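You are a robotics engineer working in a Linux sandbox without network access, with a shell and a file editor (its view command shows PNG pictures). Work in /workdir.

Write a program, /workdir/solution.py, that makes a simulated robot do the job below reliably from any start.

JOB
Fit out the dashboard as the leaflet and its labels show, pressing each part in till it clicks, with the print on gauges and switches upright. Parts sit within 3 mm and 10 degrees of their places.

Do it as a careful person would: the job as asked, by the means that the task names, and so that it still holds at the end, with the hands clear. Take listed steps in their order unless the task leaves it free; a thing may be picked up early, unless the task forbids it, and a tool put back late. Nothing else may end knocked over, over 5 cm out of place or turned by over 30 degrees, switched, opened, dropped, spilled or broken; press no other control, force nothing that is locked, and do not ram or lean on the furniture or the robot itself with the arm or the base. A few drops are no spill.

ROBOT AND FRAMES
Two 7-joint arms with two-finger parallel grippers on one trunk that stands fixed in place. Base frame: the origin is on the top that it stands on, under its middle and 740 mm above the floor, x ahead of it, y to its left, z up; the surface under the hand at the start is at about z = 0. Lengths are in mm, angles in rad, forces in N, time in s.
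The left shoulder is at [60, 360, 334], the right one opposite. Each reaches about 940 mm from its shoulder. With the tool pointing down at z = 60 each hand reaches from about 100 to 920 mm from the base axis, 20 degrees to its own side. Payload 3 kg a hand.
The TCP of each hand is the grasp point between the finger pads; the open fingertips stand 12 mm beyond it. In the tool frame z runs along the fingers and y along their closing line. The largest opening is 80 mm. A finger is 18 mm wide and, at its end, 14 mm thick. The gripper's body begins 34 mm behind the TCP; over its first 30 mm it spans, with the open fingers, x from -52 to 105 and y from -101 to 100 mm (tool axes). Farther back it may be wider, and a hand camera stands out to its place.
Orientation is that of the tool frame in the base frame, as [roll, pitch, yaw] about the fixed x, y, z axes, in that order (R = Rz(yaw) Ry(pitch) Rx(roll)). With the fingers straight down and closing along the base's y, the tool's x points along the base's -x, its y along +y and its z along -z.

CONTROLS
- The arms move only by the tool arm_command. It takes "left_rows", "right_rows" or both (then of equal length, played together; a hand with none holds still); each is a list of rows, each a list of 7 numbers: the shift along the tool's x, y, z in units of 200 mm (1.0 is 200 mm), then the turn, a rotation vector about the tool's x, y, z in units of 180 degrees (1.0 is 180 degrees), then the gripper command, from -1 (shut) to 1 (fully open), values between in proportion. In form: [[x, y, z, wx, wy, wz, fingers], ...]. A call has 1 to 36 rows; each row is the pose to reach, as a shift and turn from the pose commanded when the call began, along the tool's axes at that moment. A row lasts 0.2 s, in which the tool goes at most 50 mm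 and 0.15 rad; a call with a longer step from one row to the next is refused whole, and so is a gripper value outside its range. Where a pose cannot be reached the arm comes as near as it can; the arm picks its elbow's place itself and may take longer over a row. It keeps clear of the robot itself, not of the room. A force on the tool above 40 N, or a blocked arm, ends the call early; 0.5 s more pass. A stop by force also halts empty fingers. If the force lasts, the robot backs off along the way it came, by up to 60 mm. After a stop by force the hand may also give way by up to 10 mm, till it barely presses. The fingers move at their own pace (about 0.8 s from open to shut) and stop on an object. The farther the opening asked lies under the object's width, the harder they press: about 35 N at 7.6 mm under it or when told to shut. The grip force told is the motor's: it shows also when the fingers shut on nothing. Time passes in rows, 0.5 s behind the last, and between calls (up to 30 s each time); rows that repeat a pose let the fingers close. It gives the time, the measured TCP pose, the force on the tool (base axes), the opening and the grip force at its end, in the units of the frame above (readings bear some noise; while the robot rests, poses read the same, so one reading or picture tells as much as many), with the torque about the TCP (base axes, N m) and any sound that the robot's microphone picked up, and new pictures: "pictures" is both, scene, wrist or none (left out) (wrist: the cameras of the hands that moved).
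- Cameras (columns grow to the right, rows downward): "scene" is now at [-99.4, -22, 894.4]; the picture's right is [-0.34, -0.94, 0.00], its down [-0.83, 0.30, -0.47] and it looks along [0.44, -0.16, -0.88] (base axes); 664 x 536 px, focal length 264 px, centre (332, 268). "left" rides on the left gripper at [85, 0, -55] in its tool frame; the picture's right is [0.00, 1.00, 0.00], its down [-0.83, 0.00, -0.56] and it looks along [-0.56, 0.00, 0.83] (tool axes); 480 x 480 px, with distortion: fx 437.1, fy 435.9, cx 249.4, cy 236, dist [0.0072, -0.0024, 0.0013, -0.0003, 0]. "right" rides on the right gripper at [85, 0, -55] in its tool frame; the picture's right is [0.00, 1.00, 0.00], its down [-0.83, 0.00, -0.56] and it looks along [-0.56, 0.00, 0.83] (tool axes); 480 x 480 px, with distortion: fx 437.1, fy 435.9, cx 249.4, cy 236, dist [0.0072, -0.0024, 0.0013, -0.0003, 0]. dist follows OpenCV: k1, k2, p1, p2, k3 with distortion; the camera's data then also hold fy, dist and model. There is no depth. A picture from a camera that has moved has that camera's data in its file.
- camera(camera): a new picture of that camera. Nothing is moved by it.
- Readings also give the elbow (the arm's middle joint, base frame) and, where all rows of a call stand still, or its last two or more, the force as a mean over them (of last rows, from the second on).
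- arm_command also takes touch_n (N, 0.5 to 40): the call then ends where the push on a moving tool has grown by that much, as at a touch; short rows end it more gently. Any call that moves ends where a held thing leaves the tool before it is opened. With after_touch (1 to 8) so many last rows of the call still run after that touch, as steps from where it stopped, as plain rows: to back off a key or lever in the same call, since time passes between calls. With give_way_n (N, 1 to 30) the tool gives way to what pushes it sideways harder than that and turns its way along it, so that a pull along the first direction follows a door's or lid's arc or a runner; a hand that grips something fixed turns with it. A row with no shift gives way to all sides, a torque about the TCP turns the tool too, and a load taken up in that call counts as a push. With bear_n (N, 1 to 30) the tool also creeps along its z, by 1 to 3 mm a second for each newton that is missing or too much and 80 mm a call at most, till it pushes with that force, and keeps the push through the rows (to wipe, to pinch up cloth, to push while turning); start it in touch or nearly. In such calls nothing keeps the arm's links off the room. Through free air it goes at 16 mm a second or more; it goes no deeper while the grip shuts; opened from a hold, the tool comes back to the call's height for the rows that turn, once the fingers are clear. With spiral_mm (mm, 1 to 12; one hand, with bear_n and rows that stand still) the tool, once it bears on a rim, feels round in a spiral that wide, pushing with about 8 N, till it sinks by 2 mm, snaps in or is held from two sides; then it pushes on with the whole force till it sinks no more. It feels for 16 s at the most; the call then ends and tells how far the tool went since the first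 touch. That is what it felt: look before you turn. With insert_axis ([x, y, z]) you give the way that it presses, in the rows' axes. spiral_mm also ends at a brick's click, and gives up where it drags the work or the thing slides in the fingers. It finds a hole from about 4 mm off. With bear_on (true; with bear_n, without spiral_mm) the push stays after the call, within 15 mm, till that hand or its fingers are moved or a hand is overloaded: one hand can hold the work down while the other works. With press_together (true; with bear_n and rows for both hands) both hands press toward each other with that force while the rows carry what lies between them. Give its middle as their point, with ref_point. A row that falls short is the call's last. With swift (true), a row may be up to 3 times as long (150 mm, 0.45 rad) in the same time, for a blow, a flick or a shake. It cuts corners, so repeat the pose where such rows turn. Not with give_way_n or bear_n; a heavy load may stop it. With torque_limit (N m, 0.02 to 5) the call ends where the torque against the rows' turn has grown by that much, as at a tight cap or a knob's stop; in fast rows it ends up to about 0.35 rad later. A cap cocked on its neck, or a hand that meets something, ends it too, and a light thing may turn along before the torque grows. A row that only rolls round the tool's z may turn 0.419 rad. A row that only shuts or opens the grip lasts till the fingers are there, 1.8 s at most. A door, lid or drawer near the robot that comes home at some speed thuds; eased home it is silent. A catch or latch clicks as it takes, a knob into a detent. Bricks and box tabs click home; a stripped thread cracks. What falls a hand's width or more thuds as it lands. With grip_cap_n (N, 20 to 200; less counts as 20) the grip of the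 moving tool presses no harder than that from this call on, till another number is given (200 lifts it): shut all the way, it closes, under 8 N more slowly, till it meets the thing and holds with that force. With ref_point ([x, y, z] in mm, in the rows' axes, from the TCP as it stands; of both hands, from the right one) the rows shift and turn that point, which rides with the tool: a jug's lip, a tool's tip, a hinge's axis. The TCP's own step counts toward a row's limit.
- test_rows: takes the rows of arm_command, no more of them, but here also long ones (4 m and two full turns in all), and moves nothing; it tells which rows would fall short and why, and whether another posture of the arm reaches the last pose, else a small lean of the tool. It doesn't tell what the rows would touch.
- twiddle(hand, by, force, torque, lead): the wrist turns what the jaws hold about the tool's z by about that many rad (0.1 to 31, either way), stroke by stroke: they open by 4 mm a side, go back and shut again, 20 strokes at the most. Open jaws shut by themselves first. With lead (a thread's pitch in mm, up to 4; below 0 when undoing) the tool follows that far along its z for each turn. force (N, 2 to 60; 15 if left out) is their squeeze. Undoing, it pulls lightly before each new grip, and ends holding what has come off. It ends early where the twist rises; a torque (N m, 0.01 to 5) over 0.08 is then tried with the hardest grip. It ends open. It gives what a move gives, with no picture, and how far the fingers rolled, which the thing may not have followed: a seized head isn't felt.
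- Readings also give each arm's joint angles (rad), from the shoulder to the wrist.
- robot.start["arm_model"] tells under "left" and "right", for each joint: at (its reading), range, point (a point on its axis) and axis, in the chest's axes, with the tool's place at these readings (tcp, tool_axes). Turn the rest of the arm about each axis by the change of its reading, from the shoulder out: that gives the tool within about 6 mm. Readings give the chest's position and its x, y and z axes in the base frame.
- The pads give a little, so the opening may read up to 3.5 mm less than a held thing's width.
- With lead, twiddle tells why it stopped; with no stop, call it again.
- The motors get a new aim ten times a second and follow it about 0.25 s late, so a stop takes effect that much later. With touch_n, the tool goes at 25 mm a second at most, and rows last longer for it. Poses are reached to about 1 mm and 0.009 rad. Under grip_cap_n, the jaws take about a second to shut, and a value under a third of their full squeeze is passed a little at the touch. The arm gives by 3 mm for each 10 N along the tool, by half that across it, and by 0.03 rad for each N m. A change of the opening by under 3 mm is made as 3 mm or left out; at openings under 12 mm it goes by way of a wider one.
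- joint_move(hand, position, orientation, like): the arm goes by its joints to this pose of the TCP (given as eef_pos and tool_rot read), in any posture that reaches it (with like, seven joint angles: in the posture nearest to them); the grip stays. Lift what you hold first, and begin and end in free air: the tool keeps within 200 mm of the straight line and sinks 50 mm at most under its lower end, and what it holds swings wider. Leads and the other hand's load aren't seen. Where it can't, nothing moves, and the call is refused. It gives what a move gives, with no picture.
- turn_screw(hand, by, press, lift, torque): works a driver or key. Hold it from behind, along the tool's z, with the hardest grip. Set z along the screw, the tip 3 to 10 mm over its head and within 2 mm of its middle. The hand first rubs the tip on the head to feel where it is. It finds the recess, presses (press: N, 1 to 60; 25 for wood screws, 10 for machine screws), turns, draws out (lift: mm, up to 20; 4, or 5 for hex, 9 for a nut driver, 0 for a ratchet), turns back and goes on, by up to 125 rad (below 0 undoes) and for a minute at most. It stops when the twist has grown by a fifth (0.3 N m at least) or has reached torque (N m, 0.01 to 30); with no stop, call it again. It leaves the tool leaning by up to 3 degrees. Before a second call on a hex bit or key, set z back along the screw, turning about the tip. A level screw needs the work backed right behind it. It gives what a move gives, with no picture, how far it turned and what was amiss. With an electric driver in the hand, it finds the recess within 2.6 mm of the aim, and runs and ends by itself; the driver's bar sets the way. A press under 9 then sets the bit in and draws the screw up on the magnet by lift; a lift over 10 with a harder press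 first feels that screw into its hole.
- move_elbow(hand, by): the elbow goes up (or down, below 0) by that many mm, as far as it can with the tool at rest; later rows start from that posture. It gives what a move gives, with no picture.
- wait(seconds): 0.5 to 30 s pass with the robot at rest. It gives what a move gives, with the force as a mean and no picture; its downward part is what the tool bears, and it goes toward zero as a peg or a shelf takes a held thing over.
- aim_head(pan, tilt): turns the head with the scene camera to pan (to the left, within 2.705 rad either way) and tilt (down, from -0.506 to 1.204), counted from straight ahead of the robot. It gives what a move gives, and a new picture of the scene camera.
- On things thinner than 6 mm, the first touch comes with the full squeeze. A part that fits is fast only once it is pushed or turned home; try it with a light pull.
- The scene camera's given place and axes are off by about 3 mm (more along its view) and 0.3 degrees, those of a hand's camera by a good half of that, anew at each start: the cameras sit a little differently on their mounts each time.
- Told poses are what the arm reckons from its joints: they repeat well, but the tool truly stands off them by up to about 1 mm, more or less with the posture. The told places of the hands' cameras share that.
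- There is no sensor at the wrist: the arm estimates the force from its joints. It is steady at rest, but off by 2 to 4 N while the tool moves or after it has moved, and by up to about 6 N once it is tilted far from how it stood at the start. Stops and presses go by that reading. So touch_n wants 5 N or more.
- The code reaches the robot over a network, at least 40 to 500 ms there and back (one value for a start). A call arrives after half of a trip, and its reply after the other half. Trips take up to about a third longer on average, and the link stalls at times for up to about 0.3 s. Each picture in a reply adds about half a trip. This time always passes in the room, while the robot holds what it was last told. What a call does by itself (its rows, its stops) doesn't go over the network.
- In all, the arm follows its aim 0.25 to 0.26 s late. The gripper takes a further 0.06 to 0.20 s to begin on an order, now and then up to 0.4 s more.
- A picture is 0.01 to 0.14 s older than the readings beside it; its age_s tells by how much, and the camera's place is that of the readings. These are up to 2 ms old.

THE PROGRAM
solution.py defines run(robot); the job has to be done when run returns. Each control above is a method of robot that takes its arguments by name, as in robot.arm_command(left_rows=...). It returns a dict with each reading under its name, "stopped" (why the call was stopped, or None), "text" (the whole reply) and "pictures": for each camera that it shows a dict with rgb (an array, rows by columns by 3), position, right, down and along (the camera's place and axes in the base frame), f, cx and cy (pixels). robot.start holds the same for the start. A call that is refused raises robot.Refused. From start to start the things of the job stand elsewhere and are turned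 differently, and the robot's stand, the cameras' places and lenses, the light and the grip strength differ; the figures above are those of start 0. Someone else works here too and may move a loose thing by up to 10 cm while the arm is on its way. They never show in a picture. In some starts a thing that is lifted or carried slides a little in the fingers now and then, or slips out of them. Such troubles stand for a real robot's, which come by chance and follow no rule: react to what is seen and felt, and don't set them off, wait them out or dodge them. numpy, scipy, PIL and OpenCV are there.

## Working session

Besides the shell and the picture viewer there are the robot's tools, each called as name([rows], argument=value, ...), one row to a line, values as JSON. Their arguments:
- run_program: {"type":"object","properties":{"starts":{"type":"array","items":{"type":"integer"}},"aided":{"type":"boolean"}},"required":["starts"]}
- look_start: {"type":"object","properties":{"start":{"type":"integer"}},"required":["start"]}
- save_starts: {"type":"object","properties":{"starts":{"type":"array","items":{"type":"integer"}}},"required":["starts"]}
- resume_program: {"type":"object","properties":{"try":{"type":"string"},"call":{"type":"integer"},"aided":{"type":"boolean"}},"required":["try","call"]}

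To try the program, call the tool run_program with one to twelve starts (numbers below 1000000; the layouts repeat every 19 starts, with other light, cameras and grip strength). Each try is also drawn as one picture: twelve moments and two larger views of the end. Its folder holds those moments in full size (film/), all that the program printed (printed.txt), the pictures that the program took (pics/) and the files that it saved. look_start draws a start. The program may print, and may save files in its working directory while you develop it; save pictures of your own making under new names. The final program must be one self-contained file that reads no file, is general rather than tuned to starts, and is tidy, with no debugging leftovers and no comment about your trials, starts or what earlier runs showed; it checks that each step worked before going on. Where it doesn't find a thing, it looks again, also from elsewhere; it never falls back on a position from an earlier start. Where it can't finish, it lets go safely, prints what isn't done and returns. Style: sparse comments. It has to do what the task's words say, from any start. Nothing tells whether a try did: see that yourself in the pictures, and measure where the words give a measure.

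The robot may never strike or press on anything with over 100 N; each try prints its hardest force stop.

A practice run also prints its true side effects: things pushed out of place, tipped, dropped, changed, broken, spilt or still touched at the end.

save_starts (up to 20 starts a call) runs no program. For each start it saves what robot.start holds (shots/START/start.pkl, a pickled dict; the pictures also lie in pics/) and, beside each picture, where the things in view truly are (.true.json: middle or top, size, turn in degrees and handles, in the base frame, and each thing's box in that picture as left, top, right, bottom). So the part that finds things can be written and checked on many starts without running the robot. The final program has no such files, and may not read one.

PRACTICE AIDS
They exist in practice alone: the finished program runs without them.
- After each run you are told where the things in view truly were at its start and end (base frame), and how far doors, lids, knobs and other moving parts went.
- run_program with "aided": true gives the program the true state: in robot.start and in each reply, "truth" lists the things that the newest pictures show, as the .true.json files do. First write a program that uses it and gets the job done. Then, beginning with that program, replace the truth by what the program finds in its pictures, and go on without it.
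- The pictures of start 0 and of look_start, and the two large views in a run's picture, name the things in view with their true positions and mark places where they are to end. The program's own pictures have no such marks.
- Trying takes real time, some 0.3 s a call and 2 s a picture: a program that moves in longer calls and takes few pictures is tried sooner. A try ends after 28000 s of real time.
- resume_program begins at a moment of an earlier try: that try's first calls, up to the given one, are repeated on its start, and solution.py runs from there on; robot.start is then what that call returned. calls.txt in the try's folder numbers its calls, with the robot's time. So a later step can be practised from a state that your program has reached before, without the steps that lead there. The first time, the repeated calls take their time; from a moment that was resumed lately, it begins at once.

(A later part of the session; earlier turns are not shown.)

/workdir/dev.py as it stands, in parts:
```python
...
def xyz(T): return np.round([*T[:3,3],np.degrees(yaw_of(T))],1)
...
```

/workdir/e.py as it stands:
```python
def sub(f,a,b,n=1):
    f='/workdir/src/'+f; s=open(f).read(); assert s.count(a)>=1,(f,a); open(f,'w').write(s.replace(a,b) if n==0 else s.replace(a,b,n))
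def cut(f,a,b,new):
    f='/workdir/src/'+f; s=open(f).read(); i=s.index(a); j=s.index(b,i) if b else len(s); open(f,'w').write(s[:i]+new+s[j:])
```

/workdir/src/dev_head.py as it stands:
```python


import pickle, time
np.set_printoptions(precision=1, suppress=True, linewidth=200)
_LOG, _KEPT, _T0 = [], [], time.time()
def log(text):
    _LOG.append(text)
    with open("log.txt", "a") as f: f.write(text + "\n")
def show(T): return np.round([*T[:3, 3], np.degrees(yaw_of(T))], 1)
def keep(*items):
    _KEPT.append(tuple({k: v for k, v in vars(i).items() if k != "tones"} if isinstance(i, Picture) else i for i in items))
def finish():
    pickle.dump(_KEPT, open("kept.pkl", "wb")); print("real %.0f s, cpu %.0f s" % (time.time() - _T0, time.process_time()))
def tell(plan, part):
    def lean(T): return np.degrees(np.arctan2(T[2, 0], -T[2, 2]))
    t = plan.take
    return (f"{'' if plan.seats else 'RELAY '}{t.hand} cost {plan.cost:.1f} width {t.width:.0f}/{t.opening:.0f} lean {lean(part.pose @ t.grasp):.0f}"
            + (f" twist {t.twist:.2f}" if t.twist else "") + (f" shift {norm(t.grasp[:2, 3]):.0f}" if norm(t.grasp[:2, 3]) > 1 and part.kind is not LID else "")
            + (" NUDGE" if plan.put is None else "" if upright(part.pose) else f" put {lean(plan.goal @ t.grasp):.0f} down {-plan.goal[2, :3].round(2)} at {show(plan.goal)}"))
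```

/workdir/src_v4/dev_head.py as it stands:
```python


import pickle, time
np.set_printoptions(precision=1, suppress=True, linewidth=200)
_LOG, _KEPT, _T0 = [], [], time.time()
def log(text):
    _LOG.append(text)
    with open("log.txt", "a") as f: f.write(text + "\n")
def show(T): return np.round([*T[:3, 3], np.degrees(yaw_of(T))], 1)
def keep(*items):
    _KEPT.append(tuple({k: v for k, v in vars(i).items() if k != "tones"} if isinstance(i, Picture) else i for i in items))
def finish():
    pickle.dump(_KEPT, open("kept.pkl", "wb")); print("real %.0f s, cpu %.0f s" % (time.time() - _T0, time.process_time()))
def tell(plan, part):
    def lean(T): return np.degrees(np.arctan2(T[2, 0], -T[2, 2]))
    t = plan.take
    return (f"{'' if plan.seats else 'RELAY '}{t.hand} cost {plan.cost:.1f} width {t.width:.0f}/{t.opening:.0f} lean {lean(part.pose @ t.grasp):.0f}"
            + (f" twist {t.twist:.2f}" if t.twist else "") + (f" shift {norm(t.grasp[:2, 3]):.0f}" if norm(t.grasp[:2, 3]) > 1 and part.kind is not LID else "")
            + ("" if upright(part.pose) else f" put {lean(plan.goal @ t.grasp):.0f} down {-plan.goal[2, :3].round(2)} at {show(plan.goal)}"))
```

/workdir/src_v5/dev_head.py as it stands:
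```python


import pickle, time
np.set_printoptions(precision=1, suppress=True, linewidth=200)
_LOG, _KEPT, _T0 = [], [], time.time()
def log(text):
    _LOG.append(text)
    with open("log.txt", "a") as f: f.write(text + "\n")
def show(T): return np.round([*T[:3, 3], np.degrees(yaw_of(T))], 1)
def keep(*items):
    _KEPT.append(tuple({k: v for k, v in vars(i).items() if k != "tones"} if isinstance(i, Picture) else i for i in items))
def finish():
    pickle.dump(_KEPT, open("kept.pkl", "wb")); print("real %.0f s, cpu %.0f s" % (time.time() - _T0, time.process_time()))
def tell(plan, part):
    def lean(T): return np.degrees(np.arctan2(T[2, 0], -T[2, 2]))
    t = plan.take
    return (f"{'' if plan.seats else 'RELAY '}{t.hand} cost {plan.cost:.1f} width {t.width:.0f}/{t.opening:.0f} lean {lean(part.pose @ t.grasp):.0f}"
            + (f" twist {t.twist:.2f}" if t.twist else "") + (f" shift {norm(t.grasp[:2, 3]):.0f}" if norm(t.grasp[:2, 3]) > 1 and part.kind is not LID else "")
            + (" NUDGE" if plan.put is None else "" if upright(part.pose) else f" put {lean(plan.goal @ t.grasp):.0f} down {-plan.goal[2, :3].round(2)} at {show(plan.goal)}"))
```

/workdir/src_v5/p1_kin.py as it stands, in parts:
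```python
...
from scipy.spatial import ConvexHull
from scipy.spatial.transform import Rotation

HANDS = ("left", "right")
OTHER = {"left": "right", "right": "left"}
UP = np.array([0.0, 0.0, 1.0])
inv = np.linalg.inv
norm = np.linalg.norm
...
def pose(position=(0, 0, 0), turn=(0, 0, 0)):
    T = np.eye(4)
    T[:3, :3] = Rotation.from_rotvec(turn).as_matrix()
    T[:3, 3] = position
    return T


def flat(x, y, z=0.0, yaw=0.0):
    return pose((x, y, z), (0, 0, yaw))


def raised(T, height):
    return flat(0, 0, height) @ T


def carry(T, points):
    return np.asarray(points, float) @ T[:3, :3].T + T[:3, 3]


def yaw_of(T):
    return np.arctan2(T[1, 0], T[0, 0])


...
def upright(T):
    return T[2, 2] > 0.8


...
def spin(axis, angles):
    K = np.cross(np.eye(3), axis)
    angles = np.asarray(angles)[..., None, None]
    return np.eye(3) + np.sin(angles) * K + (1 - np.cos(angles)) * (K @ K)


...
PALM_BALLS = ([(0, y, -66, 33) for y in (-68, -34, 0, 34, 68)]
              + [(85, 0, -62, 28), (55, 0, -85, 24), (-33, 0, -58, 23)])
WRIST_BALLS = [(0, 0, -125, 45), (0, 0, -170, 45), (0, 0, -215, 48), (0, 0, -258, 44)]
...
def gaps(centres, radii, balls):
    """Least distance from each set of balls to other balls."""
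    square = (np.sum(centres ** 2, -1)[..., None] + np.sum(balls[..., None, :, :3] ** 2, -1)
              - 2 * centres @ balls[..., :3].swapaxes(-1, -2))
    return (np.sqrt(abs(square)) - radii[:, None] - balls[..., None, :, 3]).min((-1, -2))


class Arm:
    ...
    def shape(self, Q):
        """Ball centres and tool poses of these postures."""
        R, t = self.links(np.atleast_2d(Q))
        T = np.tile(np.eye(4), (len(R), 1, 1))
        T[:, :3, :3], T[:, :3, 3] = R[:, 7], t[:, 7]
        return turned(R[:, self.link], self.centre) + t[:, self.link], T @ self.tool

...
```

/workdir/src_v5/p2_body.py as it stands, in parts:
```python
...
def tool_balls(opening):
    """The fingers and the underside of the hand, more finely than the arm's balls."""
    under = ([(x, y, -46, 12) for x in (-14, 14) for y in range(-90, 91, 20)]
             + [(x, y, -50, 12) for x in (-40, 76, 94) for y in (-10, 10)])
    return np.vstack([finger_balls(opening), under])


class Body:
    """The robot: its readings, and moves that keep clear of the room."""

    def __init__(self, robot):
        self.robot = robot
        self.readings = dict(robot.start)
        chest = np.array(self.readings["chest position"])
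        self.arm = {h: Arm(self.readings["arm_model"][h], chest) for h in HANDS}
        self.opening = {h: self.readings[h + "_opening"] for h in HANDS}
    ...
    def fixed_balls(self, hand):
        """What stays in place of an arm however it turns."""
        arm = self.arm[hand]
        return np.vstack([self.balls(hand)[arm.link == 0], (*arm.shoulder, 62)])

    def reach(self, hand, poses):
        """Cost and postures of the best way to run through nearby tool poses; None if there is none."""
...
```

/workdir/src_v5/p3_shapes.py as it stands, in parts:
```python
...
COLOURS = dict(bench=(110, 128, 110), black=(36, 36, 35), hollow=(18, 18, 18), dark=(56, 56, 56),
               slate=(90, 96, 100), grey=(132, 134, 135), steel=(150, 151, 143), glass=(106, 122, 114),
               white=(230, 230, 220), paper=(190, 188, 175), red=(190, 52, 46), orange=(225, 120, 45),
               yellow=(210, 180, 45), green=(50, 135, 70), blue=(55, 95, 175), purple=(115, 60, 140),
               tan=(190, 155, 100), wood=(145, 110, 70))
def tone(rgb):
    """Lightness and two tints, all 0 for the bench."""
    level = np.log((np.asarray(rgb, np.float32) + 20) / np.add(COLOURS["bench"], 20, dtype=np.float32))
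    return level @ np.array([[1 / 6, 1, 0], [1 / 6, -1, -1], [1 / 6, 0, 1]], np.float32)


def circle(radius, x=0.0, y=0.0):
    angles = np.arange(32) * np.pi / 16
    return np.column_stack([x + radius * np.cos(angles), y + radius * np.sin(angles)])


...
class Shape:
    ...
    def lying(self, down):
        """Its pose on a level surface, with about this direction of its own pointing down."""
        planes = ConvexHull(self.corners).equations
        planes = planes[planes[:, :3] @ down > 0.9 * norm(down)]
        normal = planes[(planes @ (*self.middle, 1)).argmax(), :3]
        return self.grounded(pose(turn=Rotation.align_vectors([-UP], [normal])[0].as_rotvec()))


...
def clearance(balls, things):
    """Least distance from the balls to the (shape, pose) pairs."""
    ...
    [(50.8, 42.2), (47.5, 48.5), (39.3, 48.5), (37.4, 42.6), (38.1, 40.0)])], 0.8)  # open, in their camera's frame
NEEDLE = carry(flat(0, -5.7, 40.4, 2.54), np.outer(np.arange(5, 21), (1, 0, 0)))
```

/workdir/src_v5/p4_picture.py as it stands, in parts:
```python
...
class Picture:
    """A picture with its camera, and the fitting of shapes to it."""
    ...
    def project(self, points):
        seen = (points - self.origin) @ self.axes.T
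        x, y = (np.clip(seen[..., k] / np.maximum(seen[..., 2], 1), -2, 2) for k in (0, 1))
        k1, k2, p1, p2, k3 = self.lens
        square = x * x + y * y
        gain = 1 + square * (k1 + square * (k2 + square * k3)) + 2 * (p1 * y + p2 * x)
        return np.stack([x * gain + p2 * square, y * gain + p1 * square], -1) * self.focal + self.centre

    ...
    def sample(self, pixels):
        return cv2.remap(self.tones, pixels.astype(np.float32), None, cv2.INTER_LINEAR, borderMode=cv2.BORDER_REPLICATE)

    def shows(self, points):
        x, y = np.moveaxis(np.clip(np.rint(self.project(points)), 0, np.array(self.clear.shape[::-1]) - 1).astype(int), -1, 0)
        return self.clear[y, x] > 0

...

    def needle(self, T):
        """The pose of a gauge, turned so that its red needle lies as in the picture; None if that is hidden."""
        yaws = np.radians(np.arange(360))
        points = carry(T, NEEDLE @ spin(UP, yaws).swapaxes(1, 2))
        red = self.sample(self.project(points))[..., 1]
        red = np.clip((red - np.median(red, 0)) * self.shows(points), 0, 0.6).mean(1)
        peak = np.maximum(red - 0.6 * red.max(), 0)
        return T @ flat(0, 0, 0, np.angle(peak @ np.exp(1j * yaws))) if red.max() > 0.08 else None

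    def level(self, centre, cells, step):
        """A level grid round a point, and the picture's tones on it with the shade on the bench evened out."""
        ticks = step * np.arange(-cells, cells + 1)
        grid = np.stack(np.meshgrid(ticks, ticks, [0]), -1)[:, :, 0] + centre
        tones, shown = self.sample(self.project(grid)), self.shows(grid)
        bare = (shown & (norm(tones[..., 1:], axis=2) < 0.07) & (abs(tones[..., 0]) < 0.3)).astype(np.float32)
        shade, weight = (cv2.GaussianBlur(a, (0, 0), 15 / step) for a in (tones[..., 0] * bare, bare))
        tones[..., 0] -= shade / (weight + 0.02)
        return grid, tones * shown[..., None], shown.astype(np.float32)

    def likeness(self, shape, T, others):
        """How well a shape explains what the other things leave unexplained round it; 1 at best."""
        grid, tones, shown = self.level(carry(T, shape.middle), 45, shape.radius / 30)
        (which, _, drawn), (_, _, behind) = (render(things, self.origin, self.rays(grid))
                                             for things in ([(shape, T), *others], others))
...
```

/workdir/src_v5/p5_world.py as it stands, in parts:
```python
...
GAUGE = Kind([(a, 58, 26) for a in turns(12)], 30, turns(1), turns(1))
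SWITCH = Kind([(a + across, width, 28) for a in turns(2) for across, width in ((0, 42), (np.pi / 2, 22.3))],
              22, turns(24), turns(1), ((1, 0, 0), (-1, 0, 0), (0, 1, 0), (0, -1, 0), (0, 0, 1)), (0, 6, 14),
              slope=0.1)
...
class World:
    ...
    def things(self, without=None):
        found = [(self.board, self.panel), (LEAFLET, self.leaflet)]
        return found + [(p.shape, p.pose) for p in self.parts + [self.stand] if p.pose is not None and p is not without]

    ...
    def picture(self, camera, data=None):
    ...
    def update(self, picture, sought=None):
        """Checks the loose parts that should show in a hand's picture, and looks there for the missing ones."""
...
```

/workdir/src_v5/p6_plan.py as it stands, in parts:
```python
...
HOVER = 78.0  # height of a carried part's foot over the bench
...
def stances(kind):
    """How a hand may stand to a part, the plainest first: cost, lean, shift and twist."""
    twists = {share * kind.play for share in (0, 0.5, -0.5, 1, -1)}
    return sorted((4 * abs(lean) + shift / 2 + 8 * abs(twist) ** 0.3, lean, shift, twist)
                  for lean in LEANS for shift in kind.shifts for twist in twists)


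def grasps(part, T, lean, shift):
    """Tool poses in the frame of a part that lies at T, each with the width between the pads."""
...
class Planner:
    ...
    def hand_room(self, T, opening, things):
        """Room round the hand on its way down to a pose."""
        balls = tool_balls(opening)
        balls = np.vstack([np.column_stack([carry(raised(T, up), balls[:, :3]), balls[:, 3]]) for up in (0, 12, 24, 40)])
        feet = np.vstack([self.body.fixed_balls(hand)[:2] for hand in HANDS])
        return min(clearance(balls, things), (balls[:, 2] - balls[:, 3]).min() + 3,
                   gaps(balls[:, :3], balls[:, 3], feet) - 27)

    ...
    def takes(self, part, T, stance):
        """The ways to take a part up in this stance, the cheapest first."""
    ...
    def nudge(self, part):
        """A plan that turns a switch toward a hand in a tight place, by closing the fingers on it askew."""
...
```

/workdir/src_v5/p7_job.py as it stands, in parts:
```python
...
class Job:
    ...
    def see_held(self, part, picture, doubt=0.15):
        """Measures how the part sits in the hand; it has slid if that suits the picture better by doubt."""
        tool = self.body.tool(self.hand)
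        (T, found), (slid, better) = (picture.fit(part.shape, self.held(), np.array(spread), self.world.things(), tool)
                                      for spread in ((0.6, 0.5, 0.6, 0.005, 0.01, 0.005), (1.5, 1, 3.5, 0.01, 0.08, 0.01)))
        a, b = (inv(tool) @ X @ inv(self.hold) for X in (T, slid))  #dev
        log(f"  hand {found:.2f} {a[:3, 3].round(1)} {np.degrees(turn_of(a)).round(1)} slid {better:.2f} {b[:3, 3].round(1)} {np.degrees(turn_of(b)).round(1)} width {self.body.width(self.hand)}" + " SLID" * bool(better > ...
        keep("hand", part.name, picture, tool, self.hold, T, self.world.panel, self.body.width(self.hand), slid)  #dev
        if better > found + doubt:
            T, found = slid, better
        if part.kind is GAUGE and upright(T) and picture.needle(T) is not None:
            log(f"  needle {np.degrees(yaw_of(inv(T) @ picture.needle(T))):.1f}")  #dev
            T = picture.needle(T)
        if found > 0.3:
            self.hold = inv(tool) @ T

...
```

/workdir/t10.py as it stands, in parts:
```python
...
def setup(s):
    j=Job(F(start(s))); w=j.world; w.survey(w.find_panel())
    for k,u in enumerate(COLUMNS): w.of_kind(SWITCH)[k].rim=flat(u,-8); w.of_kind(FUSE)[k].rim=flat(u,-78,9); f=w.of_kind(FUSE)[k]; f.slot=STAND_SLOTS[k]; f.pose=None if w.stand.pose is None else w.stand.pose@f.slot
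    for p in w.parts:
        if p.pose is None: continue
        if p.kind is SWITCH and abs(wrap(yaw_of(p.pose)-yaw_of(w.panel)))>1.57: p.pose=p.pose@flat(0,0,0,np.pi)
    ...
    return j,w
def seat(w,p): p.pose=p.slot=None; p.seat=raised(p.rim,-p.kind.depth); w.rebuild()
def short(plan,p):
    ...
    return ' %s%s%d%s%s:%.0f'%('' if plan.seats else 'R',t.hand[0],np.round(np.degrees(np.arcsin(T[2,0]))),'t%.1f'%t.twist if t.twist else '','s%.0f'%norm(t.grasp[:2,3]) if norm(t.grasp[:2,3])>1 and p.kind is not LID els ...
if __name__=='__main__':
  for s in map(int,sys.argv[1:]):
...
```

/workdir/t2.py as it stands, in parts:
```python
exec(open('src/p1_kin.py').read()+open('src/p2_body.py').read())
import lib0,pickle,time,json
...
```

View /workdir/v/a.png

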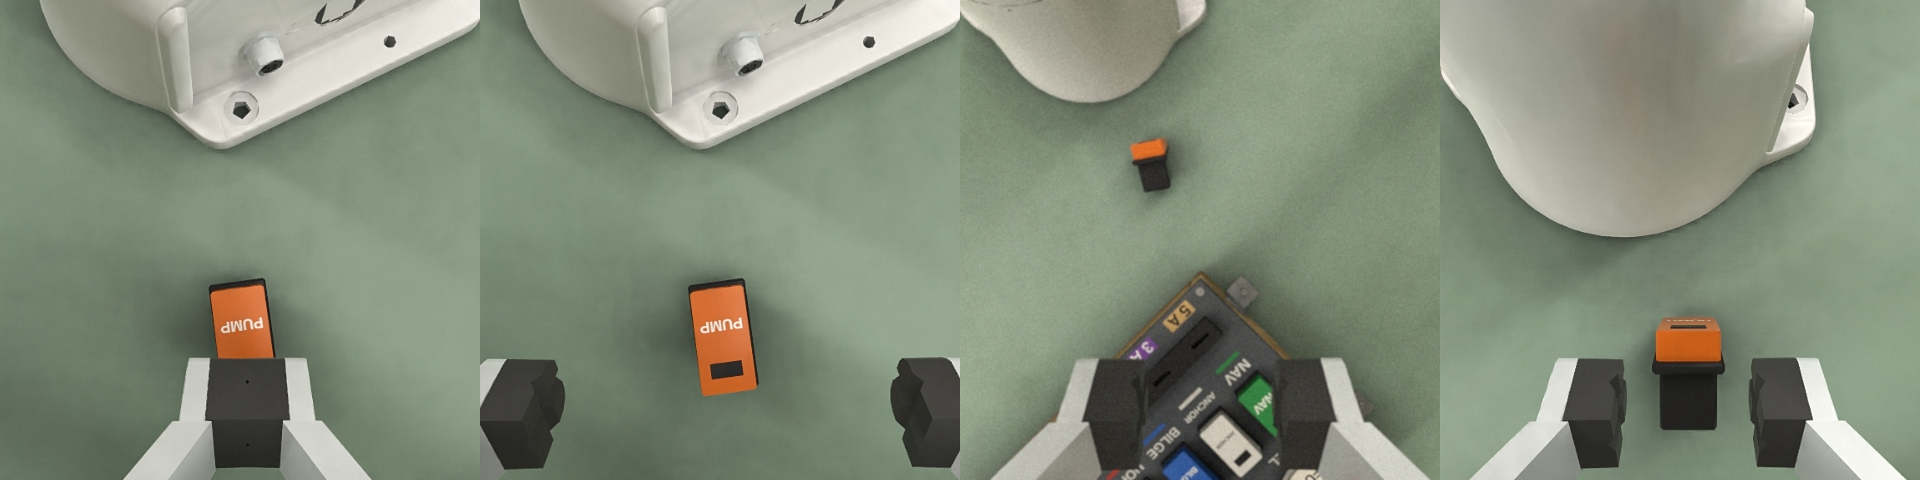

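```bash
cd /workdir && cat > t31.py <<'EOF'
from t10 import *
j,w=setup(14)
for p in w.parts:
    if 'PUMP' in p.name: break
    seat(w,p)
kept=pickle.load(open('runs/040_start90/kept.pkl','rb'))
Ts=[k[3] for k in kept if k[0]=='see' and 'PUMP' in k[1]]
print(len(Ts), xyz(w.panel))
p.pose=Ts[0]; pl=j.planner; b=j.body
rear=np.array(PALM_BALLS+WRIST_BALLS+[(0,0,-100,46)],float)
for cost,lean,shift,tw in stances(p.kind):
    if shift>6: continue
    for g,width in grasps(p,p.pose,lean,shift):
        tool=p.pose@g
        if tool[0,0]>0 and lean>0: continue
        balls=np.column_stack([carry(tool,rear[:,:3]),rear[:,3]])
        tb=tool_balls(40); feet=np.vstack([b.fixed_balls(h)[:2] for h in HANDS])
        print(round(np.degrees(lean)),shift,round(width),'x',tool[:2,0].round(1),'z %.0f'%tool[2,3],[bool(pl.reach(h,raised(tool,HOVER),tool)) for h in HANDS],'room %.1f'%pl.hand_room(tool,width+16,w.things()),'feet %.0f'%gaps(carry(tool,tb[:,:3]),tb[:,3],feet),'rear',np.round([clearance(x[None],w.things(p)) for x in balls]))
EOF
python t31.py
```

```text
16 [ 445.8 -298.3   45.8  -45. ]
0 0 24 x [1.  0.2] z 23 [False, False] room -27.0 feet 0 rear [inf inf inf inf inf 17. 53. inf inf inf inf inf inf]
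0 0 24 x [-1.  -0.2] z 23 [False, False] room -75.9 feet -49 rear [inf inf inf inf inf inf inf inf inf inf inf inf inf]
-12 0 24 x [1.  0.2] z 23 [False, False] room -16.3 feet 11 rear [inf inf inf inf inf -4. 35. inf inf inf inf inf inf]
-12 0 24 x [-1.  -0.2] z 23 [False, False] room -82.0 feet -49 rear [inf inf inf inf inf inf inf inf inf inf inf inf inf]
12 0 24 x [-1.  -0.2] z 23 [False, False] room -64.5 feet -37 rear [inf inf inf inf inf inf inf 38. inf inf inf inf inf]
-24 0 24 x [0.9 0.2] z 23 [False, False] room -13.4 feet 23 rear [ inf  inf  inf  63.  inf -21.  15.  inf  59.  90.  inf  inf  44.]
-24 0 24 x [-0.9 -0.2] z 23 [False, False] room -90.5 feet -64 rear [inf inf inf inf inf inf inf inf inf inf inf inf inf]
24 0 24 x [-0.9 -0.2] z 23 [False, False] room -45.6 feet -19 rear [inf 63. inf inf inf inf inf 27. 59. 90. inf inf 44.]
-33 0 24 x [0.8 0.1] z 23 [False, False] room -13.3 feet 29 rear [ inf  21.  37.  55.  73. -23.   0.  inf  44.  72. 101. 141.  31.]
-33 0 24 x [-0.8 -0.1] z 23 [False, False] room -91.8 feet -65 rear [inf inf inf inf inf inf inf inf inf inf inf inf inf]
36 0 24 x [-0.8 -0.1] z 23 [False, False] room -24.4 feet 3 rear [ 70.  52.  34.  18.  inf  inf  inf  19.  39.  65.  94. 133.  26.]
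0 6 24 x [1.  0.2] z 23 [False, False] room -27.0 feet 0 rear [inf inf inf inf inf 17. 53. inf inf inf inf inf inf]
0 6 24 x [-1.  -0.2] z 23 [False, False] room -75.9 feet -49 rear [inf inf inf inf inf inf inf inf inf inf inf inf inf]
48 0 24 x [-0.7 -0.1] z 23 [False, False] room -2.9 feet 24 rear [60. 41. 22.  8. 34. inf inf 15. 18. 37. 64. 97.  8.]
-12 6 24 x [1.  0.2] z 23 [False, False] room -10.4 feet 17 rear [inf inf inf inf inf -6. 32. inf inf inf inf inf 56.]
-12 6 24 x [-1.  -0.2] z 23 [False, False] room -85.4 feet -51 rear [inf inf inf inf inf inf inf inf inf inf inf inf inf]
12 6 24 x [-1.  -0.2] z 23 [False, False] room -59.3 feet -32 rear [inf inf inf inf inf inf inf 34. inf inf inf inf 56.]
56 0 24 x [-0.6 -0.1] z 23 [False, False] room 1.2 feet 28 rear [54. 35. 16.  2. 28. inf inf 14.  2. 18. 42. 66. -5.]
64 0 24 x [-0.4 -0.1] z 23 [False, False] room -0.0 feet 28 rear [ 49.  30.  10.  -3.  24.  inf  56.  14. -14.  -2.  15.  34. -19.]
-24 6 24 x [0.9 0.2] z 23 [False, False] room -18.3 feet 29 rear [ inf  inf  41.  59.  77. -26.  13.  inf  57.  89. 120.  inf  41.]
-24 6 24 x [-0.9 -0.2] z 23 [False, False] room -93.1 feet -66 rear [inf inf inf inf inf inf inf inf inf inf inf inf inf]
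24 6 24 x [-0.9 -0.2] z 23 [False, False] room -40.5 feet -13 rear [ 77.  59.  41.  inf  inf  inf  inf  23.  57.  89. 120.  inf  41.]
-33 6 24 x [0.8 0.1] z 23 [False, False] room -18.2 feet 35 rear [ inf  18.  33.  50.  68. -28.  -3.  inf  43.  70. 101. 141.  28.]
-33 6 24 x [-0.8 -0.1] z 23 [False, False] room -94.5 feet -67 rear [inf inf inf inf inf inf inf inf inf inf inf inf inf]
36 6 24 x [-0.8 -0.1] z 23 [False, False] room -19.3 feet 8 rear [ 66.  47.  30.  16.  inf  inf  inf  14.  38.  64.  94. 133.  24.]
48 6 24 x [-0.7 -0.1] z 23 [False, False] room 2.4 feet 29 rear [55. 36. 18.  5. 30. inf inf 10. 16. 37. 64. 96.  5.]
56 6 24 x [-0.6 -0.1] z 23 [False, False] room 7.1 feet 34 rear [49. 30. 11. -1. 25. inf inf  9. -1. 18. 43. 66. -8.]
64 6 24 x [-0.4 -0.1] z 23 [False, False] room -0.0 feet 34 rear [ 44.  25.   5.  -6.  21.  inf  53.   9. -17.  -2.  14.  33. -21.]
```

```bash
cd /workdir && ls runs/040_start97; cat > t32.py <<'EOF'
import re,glob,json
for d in sorted(glob.glob('runs/0[34]*_start*')):
    if d[5:8] not in ('032','036','040'): continue
    try: log=open(d+'/log.txt').read()
    except: continue
    print(d[5:], re.findall(r'needle (\S+)',log), [x for x in glob.glob(d+'/*.json')][:2])
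EOF
python t32.py | head -40
```

```text
calls.txt
film
film.png
kept.pkl
log.txt
pics
printed.txt
solution.py
032_start68 ['-3.4', '-1.6', '-3.6'] []
032_start70 ['1.1', '-0.2', '-2.7'] []
032_start71 ['1.0', '1.0', '0.4'] []
032_start72 ['-2.3', '-1.2', '-2.0'] []
032_start73 ['-0.9', '1.1', '-0.4'] []
032_start74 ['-1.0', '-2.1'] []
032_start75 ['-0.3', '0.4', '-2.0'] []
032_start77 ['-0.0', '1.2', '-1.0'] []
032_start78 ['-1.0', '0.9', '2.7'] []
032_start85 ['1.3', '-0.8'] []
032_start88 ['-1.3', '-0.2', '-2.7'] []
036_start107 ['-0.8', '-0.5', '-1.4'] []
036_start123 ['0.4', '0.3', '-0.5'] []
036_start142 ['0.3', '0.2', '-2.1'] []
036_start76 ['-0.3', '-0.3', '-1.5'] []
036_start79 ['4.1', '1.3', '-0.4'] []
036_start80 ['0.7', '-2.0', '2.5'] []
036_start81 ['0.0', '0.6', '-7.2'] []
036_start82 ['-0.5', '-0.6', '-0.7'] []
036_start83 ['-2.2', '-1.0', '-1.9'] []
036_start84 ['0.0', '0.7', '-1.0'] []
036_start89 ['0.2', '-1.3', '-1.7'] []
036_start91 ['-1.8', '-1.7', '0.5'] []
040_start108 ['0.6', '0.3', '-4.9'] []
040_start86 ['-3.8', '-1.6'] []
040_start87 ['-2.6', '0.3', '-3.2'] []
040_start90 ['-1.5', '-1.0', '-0.5'] []
040_start92 ['-0.9', '1.0', '-1.2'] []
040_start93 ['-1.2', '-0.5'] []
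040_start94 ['-1.2', '-1.7', '-1.0'] []
040_start95 ['-3.6', '-1.8', '-1.8'] []
040_start96 ['3.8', '1.3', '-0.5'] []
040_start97 ['-5.0', '0.8', '0.3'] []
040_start98 ['-0.3', '-0.1', '-1.0'] []
040_start99 ['0.7', '0.9', '0.2'] []
```

```bash
cd /workdir && sed -n 1,25p t28.py; cat > t33.py <<'EOF'
from dev import *
TRUE={86:(-42,-42,-40),87:(-41,None,-44),90:(-43,-44,-46),92:(-45,-45,-46),93:(-42,-44,-45),94:(-43,-44,-43),95:(-41,-43,-44),96:(-49,-46,-46),97:(-37,-46,-46),98:(-45,-46,-46),99:(-46,-45,-45),108:(-45,-44,-44)}
def pic(d):
    p=Picture.__new__(Picture); vars(p).update(d)
    p.tones=tone(cv2.GaussianBlur((p.rgb/p.bench*COLOURS["bench"]).astype(np.float32),(0,0),0.6)); return p
def cases():
    for s,tr in TRUE.items():
        kept=pickle.load(open(f'runs/040_start{s}/kept.pkl','rb'))
        for name,t in zip(('FUEL','VOLTS','TRIM'),tr):
            k=[k for k in kept if k[0]=='hand' and name in k[1]]
            if t is not None: yield s,name,t+45,pic(k[-1][2]),k[-1][5]
if __name__=='__main__':
    ims=[]
    for s,name,err,p,T in cases():
        A=p.needle(T); A=T if A is None else A
        g=np.stack(np.meshgrid(np.linspace(-30,30,160),np.linspace(30,-30,160),[40.4]),-1)[:,:,0]
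        px=p.project(carry(A,g)).astype(np.float32)
        im=cv2.remap(p.rgb,px,None,cv2.INTER_LINEAR)[:,:,::-1].copy()
        for q in NEEDLE[[0,-1]]: cv2.circle(im,(int((q[0]+30)/60*159+.5),int((30-q[1])/60*159+.5)),1,(0,255,0),-1)
        cv2.putText(im,f'{s} {err:+d}',(2,12),0,0.45,(0,255,255),1); ims.append(im)
    ims.append(ims[0]*0)
    cv2.imwrite('v/a.png',np.vstack([np.hstack(ims[i:i+9]) for i in range(0,36,9)]))
EOF
python t33.py
```

```text
import re,glob,sys,numpy as np,collections
D=collections.defaultdict(list)
for f in sorted(sum((glob.glob(f'/workdir/runs/{r}_*/log.txt') for r in sys.argv[1:]),[])):
    name=None; L=open(f).read().splitlines()
    for i,l in enumerate(L):
        m=re.match(r'(\S.*?): t \d+',l)
        if m: name=m.group(1).split()[-1]; relay='RELAY' in l
        m=re.match(r'  hand (\S+) .*slid (\S+)',l)
        if m and not relay:
            h=[re.search(r'in (\S+) of',x) for x in L[i+1:i+3]]; h=[float(x.group(1)) for x in h if x]
            if h: D[name].append((max(float(m.group(1)),float(m.group(2))),h[0]))
for k,v in D.items():
    v.sort(); a=np.array(v); print(k,len(v),'first-go in: %.2f'%(a[:,1]>2.5).mean(),'pct',np.percentile(a[:,0],[10,50,90]).round(2),' '.join('%.2f/%.0f'%x for x in v[:7]))
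```

View /workdir/v/a.png

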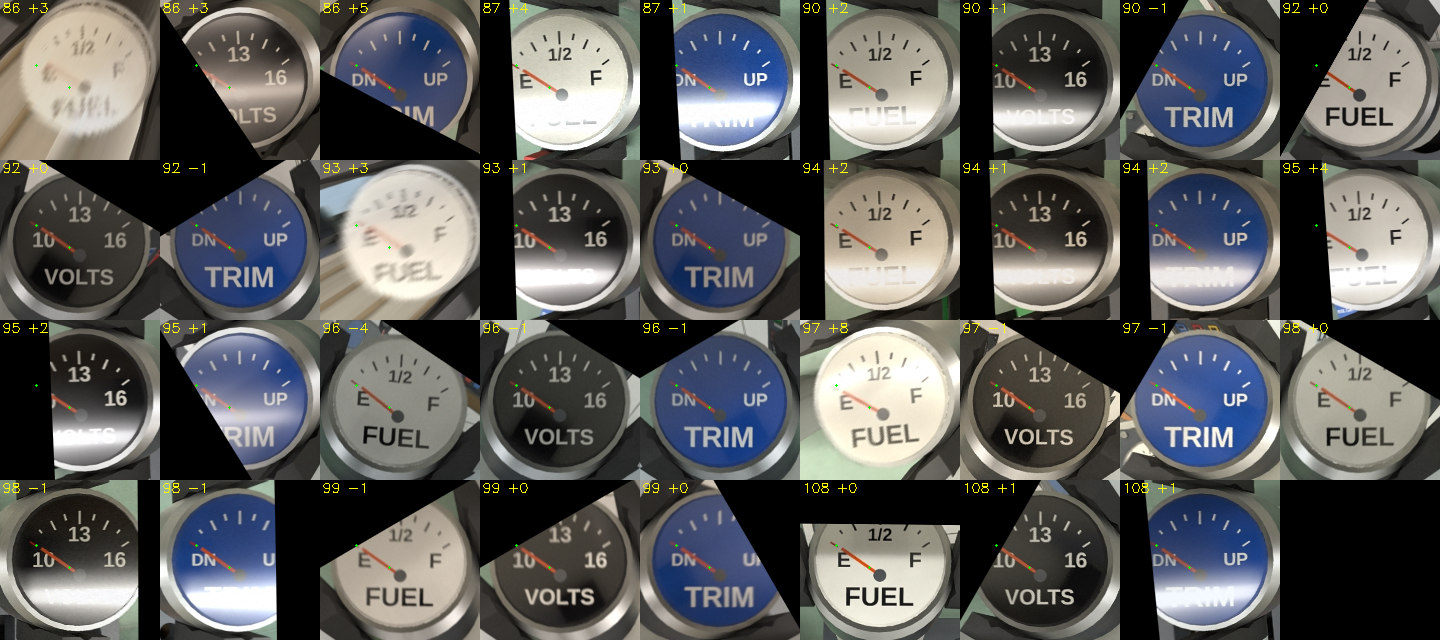

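```bash
cd /workdir && cat > t34.py <<'EOF'
from t33 import *
def line(self,T,cut=0.4):
    along,across=np.meshgrid(np.arange(3,21,0.5),np.arange(-5,5.1,0.25),indexing='ij')
    points=carry(T@flat(0,-5.7,40.4,2.54),np.dstack([along,across,0*along]))
    red=self.sample(self.project(points))[...,1]
    red=(red-np.median(red,1,keepdims=True))*self.shows(points[:,8:-8]).all(1,keepdims=True)
    weight=np.maximum(red-np.maximum(0.5*red.max(1,keepdims=True),0.05),0)
    rows=weight.sum(1)>0
    if rows.sum()<6: return np.nan,0
    mid=(weight*across).sum(1)[rows]/weight.sum(1)[rows]; s=along[rows,0]
    from scipy.stats import theilslopes
    return np.degrees(np.arctan(theilslopes(mid,s)[0])), rows.sum()/2
R=[]
for s,name,err,p,T in cases():
    A=p.needle(T); A=T if A is None else A
    a,n=line(p,A); R.append((err,a,n)); print(s,name[:2],err,'%.1f/%.0f'%(a,n),end=' | ')
R=np.array(R); ok=R[:,2]>=10; print(); d=R[ok,0]-R[ok,1]; print(ok.sum(),d.mean().round(2),d.std().round(2),abs(d).max(),R[ok,0].std())
EOF
python t34.py
```

```text
86 FU 3 nan/0 | 86 VO 3 4.7/4 | 86 TR 5 0.8/18 | 87 FU 4 2.5/16 | 87 TR 1 0.2/14 | 90 FU 2 2.4/18 | 90 VO 1 0.7/16 | 90 TR -1 -0.3/18 | 92 FU 0 -0.5/12 | 92 VO 0 -0.7/18 | 92 TR -1 -0.3/18 | 93 FU 3 nan/0 | 93 VO 1 1.0/15 | 93 TR 0 0.1/18 | 94 FU 2 2.6/18 | 94 VO 1 0.9/16 | 94 TR 2 0.7/18 | 95 FU 4 2.9/9 | 95 VO 2 1.8/7 | 95 TR 1 0.6/10 | 96 FU -4 -4.0/17 | 96 VO -1 -0.3/18 | 96 TR -1 -0.5/18 | 97 FU 8 5.5/10 | 97 VO -1 -0.8/18 | 97 TR -1 -0.3/18 | 98 FU 0 0.1/16 | 98 VO -1 0.4/18 | 98 TR -1 -0.0/18 | 99 FU -1 -1.0/14 | 99 VO 0 -0.3/14 | 99 TR 0 0.0/18 | 108 FU 0 -0.4/17 | 108 VO 1 -0.2/14 | 108 TR 1 0.7/16 | 
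30 0.24 1.08 4.217586478965927 2.155355088043628
```

```bash
cd /workdir && python - <<'EOF'
from e import *
cut('p4_picture.py','    def needle(self, T):','    def level(self','''    def needle(self, T):
        """The pose of a gauge, turned so that its red needle lies as in the picture; None if that is hidden."""
        yaws = np.radians(np.arange(360))
        points = carry(T, carry(NEEDLE, np.outer(np.arange(5, 21), (1, 0, 0))) @ spin(UP, yaws).swapaxes(1, 2))
        red = self.sample(self.project(points))[..., 1]
        red = np.clip((red - np.median(red, 0)) * self.shows(points), 0, 0.6).mean(1)
        peak = np.maximum(red - 0.6 * red.max(), 0)
        return self.trued(T @ flat(0, 0, 0, np.angle(peak @ np.exp(1j * yaws)))) if red.max() > 0.08 else None

    def trued(self, T):
        """Turns a nearly right pose of a gauge by the direction of its needle, if enough of that shows."""
        along, across = np.meshgrid(np.arange(3, 21, 0.5), np.arange(-5, 5.1, 0.25), indexing="ij")
        points = carry(T @ NEEDLE, np.dstack([along, across, 0 * along]))
        red = self.sample(self.project(points))[..., 1]
        red = (red - np.median(red, 1, keepdims=True)) * self.shows(points[:, 8:-8]).all(1, keepdims=True)
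        weight = np.maximum(red - np.maximum(0.5 * red.max(1, keepdims=True), 0.05), 0)
        seen = weight.any(1)
        if seen.sum() < 16:
            return T
        slope = theilslopes(np.average(across[seen], 1, weight[seen]), along[seen, 0])[0]
        return T @ flat(0, 0, 0, np.arctan(slope))

''')
sub('p3_shapes.py','NEEDLE = carry(flat(0, -5.7, 40.4, 2.54), np.outer(np.arange(5, 21), (1, 0, 0)))','NEEDLE = flat(0, -5.7, 40.4, 2.54)')
sub('p1_kin.py','import Rotation\n','import Rotation\nfrom scipy.stats import theilslopes\n')
sub('p7_job.py','''        if part.kind is GAUGE and upright(T) and picture.needle(T) is not None:
            log(f"  needle {np.degrees(yaw_of(inv(T) @ picture.needle(T))):.1f}")  #dev
            T = picture.needle(T)
''','''        if part.kind is GAUGE and upright(T):
            log(f"  needle {np.degrees(yaw_of(inv(T) @ picture.trued(T))):.1f}")  #dev
            T = picture.trued(T)
''')
EOF
python build.py; cat > t34.py <<'EOF'
from t33 import *
import re
R=[]
for s,name,err,p,T in cases():
    old=[float(x) for x in re.findall(r'needle (\S+)',open(f'runs/040_start{s}/log.txt').read())]
    fine=p.trued; p.trued=lambda T:T
    A=p.needle(T); A=T if A is None else A
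    true=err+np.degrees(yaw_of(inv(T)@A)); new=np.degrees(yaw_of(inv(T)@fine(T)))
    R.append((true,new)); print(s,name[:2],'%.1f %.1f'%(true,new),end=' | ')
R=np.array(R); print(); print(R[:,0].std(),(R[:,0]-R[:,1]).std(),np.sort(abs(R[:,0]-R[:,1]))[-4:])
EOF
python t34.py
```

```text
86 FU 3.0 -0.0 | 86 VO -0.8 0.0 | 86 TR 3.4 -0.9 | 87 FU 1.4 -0.3 | 87 TR -2.2 -3.0 | 90 FU 0.5 0.9 | 90 VO -0.0 -0.3 | 90 TR -1.5 -0.8 | 92 FU -0.9 -1.3 | 92 VO 1.0 0.3 | 92 TR -2.2 -1.5 | 93 FU 3.0 -0.0 | 93 VO -0.2 -0.3 | 93 TR -0.5 -0.3 | 94 FU 0.8 1.2 | 94 VO -0.7 -0.7 | 94 TR 1.0 -0.3 | 95 FU 0.4 -0.6 | 95 VO 0.2 -0.0 | 95 TR -0.8 -1.0 | 96 FU -0.2 -0.1 | 96 VO 0.3 0.9 | 96 TR -1.5 -1.1 | 97 FU 3.0 0.5 | 97 VO -0.2 0.1 | 97 TR -0.7 -0.1 | 98 FU -0.3 -0.2 | 98 VO -1.1 0.2 | 98 TR -2.0 -1.1 | 99 FU -0.3 -0.1 | 99 VO 0.9 0.6 | 99 TR 0.2 0.2 | 108 FU 0.6 0.3 | 108 VO 1.3 0.1 | 108 TR -3.9 -4.2 | 
1.5537943295989685 1.2165168815571588 [2.5 3.  3.  4.3]
```

```bash
cd /workdir && python - <<'EOF'
from e import *
sub('p2_body.py','''class Body:''','''REAR_BALLS = np.array([(0, y, -70, 33) for y in (-68, -34, 0, 34, 68)]
                      + [(-30, 0, -65, 23), (0, 0, -105, 52), (0, 0, -150, 48)], float)


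class Body:''')
sub('p6_plan.py','''        return min(clearance(balls, things), (balls[:, 2] - balls[:, 3]).min() + 3,
                   gaps(balls[:, :3], balls[:, 3], feet) - 27)''','''        rear = np.column_stack([carry(T, REAR_BALLS[:, :3]), REAR_BALLS[:, 3]])
        return min(clearance(np.vstack([balls, rear]), things), (balls[:, 2] - balls[:, 3]).min() + 3,
                   gaps(balls[:, :3], balls[:, 3], feet) - 27)''')
EOF
python build.py; cat > t35.py <<'EOF'
from t10 import *
j,w=setup(14)
for p in w.parts:
    if 'PUMP' in p.name: break
    seat(w,p)
pl=j.planner; rng=np.random.default_rng(int(sys.argv[1]))
def sample():
    while True:
        r,a=rng.uniform(100,200),rng.uniform(-0.6,1.9); down=SWITCH.downs[rng.integers(5)]
        rest=p.shape.lying(np.array(down)); T=flat(60+r*np.cos(a),-360+r*np.sin(a),0,rng.uniform(0,6.3))@flat(*-carry(rest,p.shape.middle)[:2])@rest
        c=carry(T,p.shape.corners)
        if clearance(np.column_stack([c,0*c[:,0]]),w.things(p))>0 and norm(c[:,:2]-(60,-360),axis=1).min()>80: return r,a,down,T
if __name__=='__main__':
  for n in range(int(sys.argv[2])):
    r,a,down,T=sample(); p.pose=T; t=time.time()
    take=next((s for s in stances(p.kind) if pl.takes(p,T,s)),None)
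    nd=None if take else pl.nudge(p)
    print('r %.0f a %.0f'%(r,np.degrees(a)),down,'take',take and (round(np.degrees(take[1])),take[2]),'nudge',nd and short(nd,p),'%.0fs'%(time.time()-t),flush=True)
EOF
(python t35.py 1 30 > o1.txt & python t35.py 2 30 > o2.txt; wait); cat o1.txt o2.txt | sort -k2 -n | cut -c1-70
```

```text
r 104 a 66 (0, 1, 0) take None nudge None 1s
r 106 a 5 (-1, 0, 0) take None nudge None 0s
r 106 a 57 (0, 1, 0) take None nudge None 1s
r 111 a -19 (0, 0, 1) take None nudge None 1s
r 111 a -26 (1, 0, 0) take None nudge None 0s
r 111 a -32 (0, 0, 1) take None nudge None 1s
r 115 a -4 (0, -1, 0) take None nudge None 1s
r 115 a 28 (0, -1, 0) take None nudge None 1s
r 115 a 35 (-1, 0, 0) take None nudge None 0s
r 116 a 105 (0, 1, 0) take None nudge None 1s
r 117 a -8 (0, 1, 0) take None nudge None 1s
r 118 a 22 (0, 1, 0) take None nudge None 1s
r 120 a 3 (1, 0, 0) take None nudge None 0s
r 123 a 64 (0, 0, 1) take None nudge None 1s
r 125 a 76 (0, 0, 1) take (-24, 14) nudge None 1s
r 126 a 8 (0, 1, 0) take None nudge None 1s
r 127 a -33 (0, 0, 1) take (48, 14) nudge None 1s
r 128 a 35 (1, 0, 0) take None nudge None 0s
r 130 a 31 (0, 0, 1) take (-24, 6) nudge None 0s
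r 130 a 98 (0, 1, 0) take None nudge None 1s
r 131 a 26 (1, 0, 0) take None nudge None 0s
r 137 a 41 (1, 0, 0) take None nudge None 0s
r 138 a 11 (0, 0, 1) take (-24, 0) nudge None 0s
r 138 a 70 (0, 1, 0) take (-24, 6) nudge None 0s
r 139 a -8 (0, 0, 1) take (48, 0) nudge None 0s
r 141 a 40 (0, -1, 0) take (-24, 0) nudge None 0s
r 141 a 44 (1, 0, 0) take (48, 14) nudge None 0s
r 142 a -19 (1, 0, 0) take None nudge None 0s
r 142 a 56 (0, 0, 1) take (-24, 0) nudge None 0s
r 144 a 93 (0, 1, 0) take None nudge  Rl-24t-0.4:4 1s
r 145 a 11 (-1, 0, 0) take None nudge None 0s
r 145 a 36 (0, 0, 1) take (-24, 0) nudge None 0s
r 150 a 100 (0, 0, 1) take None nudge  Rl-12t-0.8:4 2s
r 151 a 102 (1, 0, 0) take None nudge None 0s
r 151 a 73 (0, 0, 1) take (-12, 0) nudge None 0s
r 151 a 93 (0, 0, 1) take (-24, 0) nudge None 0s
r 152 a -3 (0, -1, 0) take (48, 0) nudge None 0s
r 154 a 13 (1, 0, 0) take None nudge None 0s
r 159 a -31 (0, 0, 1) take (48, 0) nudge None 0s
r 159 a 3 (-1, 0, 0) take (0, 0) nudge None 0s
r 159 a 75 (0, -1, 0) take None nudge  Rl-24t-0.8:4 1s
r 160 a 70 (0, 0, 1) take (-12, 0) nudge None 0s
r 161 a 7 (0, 1, 0) take (24, 0) nudge None 0s
r 162 a 38 (0, -1, 0) take (-24, 0) nudge None 0s
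r 162 a 77 (0, 1, 0) take (36, 0) nudge None 0s
r 164 a 81 (-1, 0, 0) take None nudge None 0s
r 168 a 87 (-1, 0, 0) take (0, 0) nudge None 0s
r 172 a 43 (0, 0, 1) take (0, 0) nudge None 0s
r 172 a 85 (0, 0, 1) take (0, 0) nudge None 0s
r 180 a -7 (0, -1, 0) take (-12, 0) nudge None 0s
r 182 a 63 (0, -1, 0) take None nudge  Rl0t0.8:1 1s
r 183 a -25 (0, -1, 0) take (36, 0) nudge None 0s
r 183 a 37 (1, 0, 0) take None nudge None 1s
r 184 a 21 (0, 1, 0) take None nudge  Rl0t-0.4:1 2s
r 186 a 89 (0, 0, 1) take (0, 0) nudge None 0s
r 187 a 56 (0, -1, 0) take (0, 0) nudge None 0s
r 192 a -29 (0, -1, 0) take (48, 0) nudge None 0s
r 192 a 33 (0, -1, 0) take (0, 0) nudge None 0s
r 192 a 84 (0, 1, 0) take (48, 0) nudge None 0s
r 196 a -26 (0, -1, 0) take (-12, 0) nudge None 0s
```

```bash
cd /workdir && cat drop.py; cat dev.py
```

```text
def _rnd(job):
    if not hasattr(job, "rnd"):
        job.rnd = np.random.default_rng(int(job.body.robot.start["pictures"]["scene"]["rgb"].sum()) % 9973)
        w = np.array([WEIGHT(p) for p in job.world.parts], float)
        job.drops = {job.world.parts[k].name: job.rnd.choice(3, p=WHERE) for k in job.rnd.choice(len(w), COUNT, False, w / w.sum())}
        log(f"drops {job.drops}")
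    return job.rnd
def _drop(self, part, where):
    rnd = _rnd(self)
    if self.drops.get(part.name) != where: return
    del self.drops[part.name]
    T = self.body.tool(self.hand)
    shift = np.append(rnd.normal(0, 35, 2), 12) if where == 1 else np.append(rnd.normal(0, 2, 2), -20) if where == 2 else np.zeros(3)
    k = 0.3 if where == 2 else 1
    self.body.slide(self.hand, flat(*shift) @ T @ pose(turn=(rnd.normal(0, .06 * k), rnd.normal(0, .15 * k), 0)))
    log(f"DROP {part.name} {where}")
    self.body.load[self.hand] = []
    self.body.grip(self.hand, self.body.width(self.hand) + 8)
    raise Slip()
_take, _enter, _measure, _picture, _log = Job.take, Job.enter, World.measure, World.picture, log
def take(self, part, way):
    _take(self, part, way); _drop(self, part, 0)
def enter(self, part, way, rim, doubt):
    if self.drops.get(part.name):
        self.body.approach(self.hand, way.postures); _drop(self, part, self.drops[part.name])
    return _enter(self, part, way, rim, doubt)
_TRUTH = []
def picture(self, camera, data=None):
    if data is None:
        self.body.calls = getattr(self.body, "calls", 0) + 1
        reply = self.body.robot.camera(camera=camera); data = reply["pictures"][camera]; _TRUTH[:] = reply.get("truth", [])
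    return _picture(self, camera, data)
def measure(self, picture, part, centre, radius, fallen=False):
    t = time.process_time(); ok = _measure(self, picture, part, centre, radius, fallen)
    if fallen:
        word = part.name.split()[-1]
        at = carry(part.pose, part.shape.middle) if ok else part.last[:3, 3]
        near = sorted((x for x in _TRUTH if x["name"].split()[-1] == word), key=lambda x: norm((np.array(x["centre"]) - at)[:2]))
        log(f"  fallen {part.name} {ok} middle {at.round(0)} true {[np.round(x['centre']).tolist() for x in near[:2]]} cpu {time.process_time() - t:.0f}")
        if not ok: keep("none", part.name, picture, part.last, 0)
    return ok
def log(text):
    _log(text)
    if time.process_time() > 1500: raise SystemExit("cpu")
Job.take, Job.enter, World.measure, World.picture = take, enter, measure, picture
import pickle, json, time, sys, glob
exec(compile(''.join(open(f).read() for f in sorted(glob.glob('/workdir/src/p*.py')))+open('/workdir/src/dev_head.py').read(),'/workdir/solution.py','exec'))
def log(t): print(t)
np.set_printoptions(precision=1,suppress=True,linewidth=200)
def start(s): return pickle.load(open(f'/workdir/shots/{s}/start.pkl','rb'))
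def save(n,rgb): cv2.imwrite('/workdir/v/'+n+'.png',np.ascontiguousarray(rgb[:,:,::-1]) if rgb.ndim==3 else rgb)
def tool_of(d):
    R=np.column_stack([d['right'],d['down'],d['along']])@inv(np.column_stack([[0,1,0],[-0.8307,0,-0.5567],[-0.5567,0,0.8307]]))
    T=np.eye(4); T[:3,:3]=Rotation.from_matrix(R).as_matrix(); T[:3,3]=np.array(d['position'])-T[:3,:3]@(85,0,-55); return T
def pic_of(d,opening=80,bench=None):
    b=bench_colour(d['rgb'])[0] if bench is None else bench
    p=Picture(d,b); p.rgb=d['rgb']
    if 'dist' in d:
        for c in finger_outlines(opening): p.hide(carry(tool_of(d),c))
    return p
def overlay(p,items,k=2,others=(),crop=None):
    im=cv2.resize(p.rgb,None,fx=k,fy=k,interpolation=cv2.INTER_CUBIC); al=[]
    for shape,T in items:
        _,px,_,_=p.edges(shape,T,others); al.append(px)
        for x,y in px: cv2.circle(im,(int(((x+.5)*k-.5)*16),int(((y+.5)*k-.5)*16)),14,(255,0,255),-1,cv2.LINE_AA,4)
    if crop:
        c=(p.project(carry(items[0][1],items[0][0].middle))*k).astype(int); im=np.pad(im,((crop*2,)*2,(crop*2,)*2,(0,0))); c=np.clip(c,-crop,np.array(p.clear.shape[::-1])*k+crop)+crop*2
        im=im[c[1]-crop:c[1]+crop,c[0]-crop:c[0]+crop]
    return im
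def mosaic(ims,n,name='a'):
    ims=ims+[ims[0]*0]*(-len(ims)%n); save(name,np.vstack([np.hstack(ims[i:i+n]) for i in range(0,len(ims),n)]))
def xyz(T): return np.round([*T[:3,3],np.degrees(yaw_of(T))],1)
class Fake:
    class Refused(Exception): pass
    def __init__(s,st): s.start=st
def truth(s):
    d={}
    for f in glob.glob(f'/workdir/shots/{s}/pics/*.true.json'):
        for t in json.load(open(f)).get('things',[]): d[(t['name'],tuple(t['centre']))]=t
    return list(d.values())
def kept(run):
    K=pickle.load(open(glob.glob(f'/workdir/runs/{run}*/kept.pkl')[0],'rb')); out=[]
    for k in K:
        k=list(k)
        for i,x in enumerate(k):
            if isinstance(x,dict) and 'rgb' in x:
                p=Picture.__new__(Picture); p.__dict__.update(x)
                b=x.get('bench'); b=(bench_colour(x['rgb']) or [np.array(COLOURS['bench'])])[0] if b is None else b
                p.tones=tone(cv2.GaussianBlur((x['rgb']/b*COLOURS['bench']).astype(np.float32),(0,0),0.6)); k[i]=p
        out.append(k)
    return out
PARTS={p.name:p for p in parts_in_order()}; PARTS['fuse stand']=Part('fuse stand',None,STAND)
```

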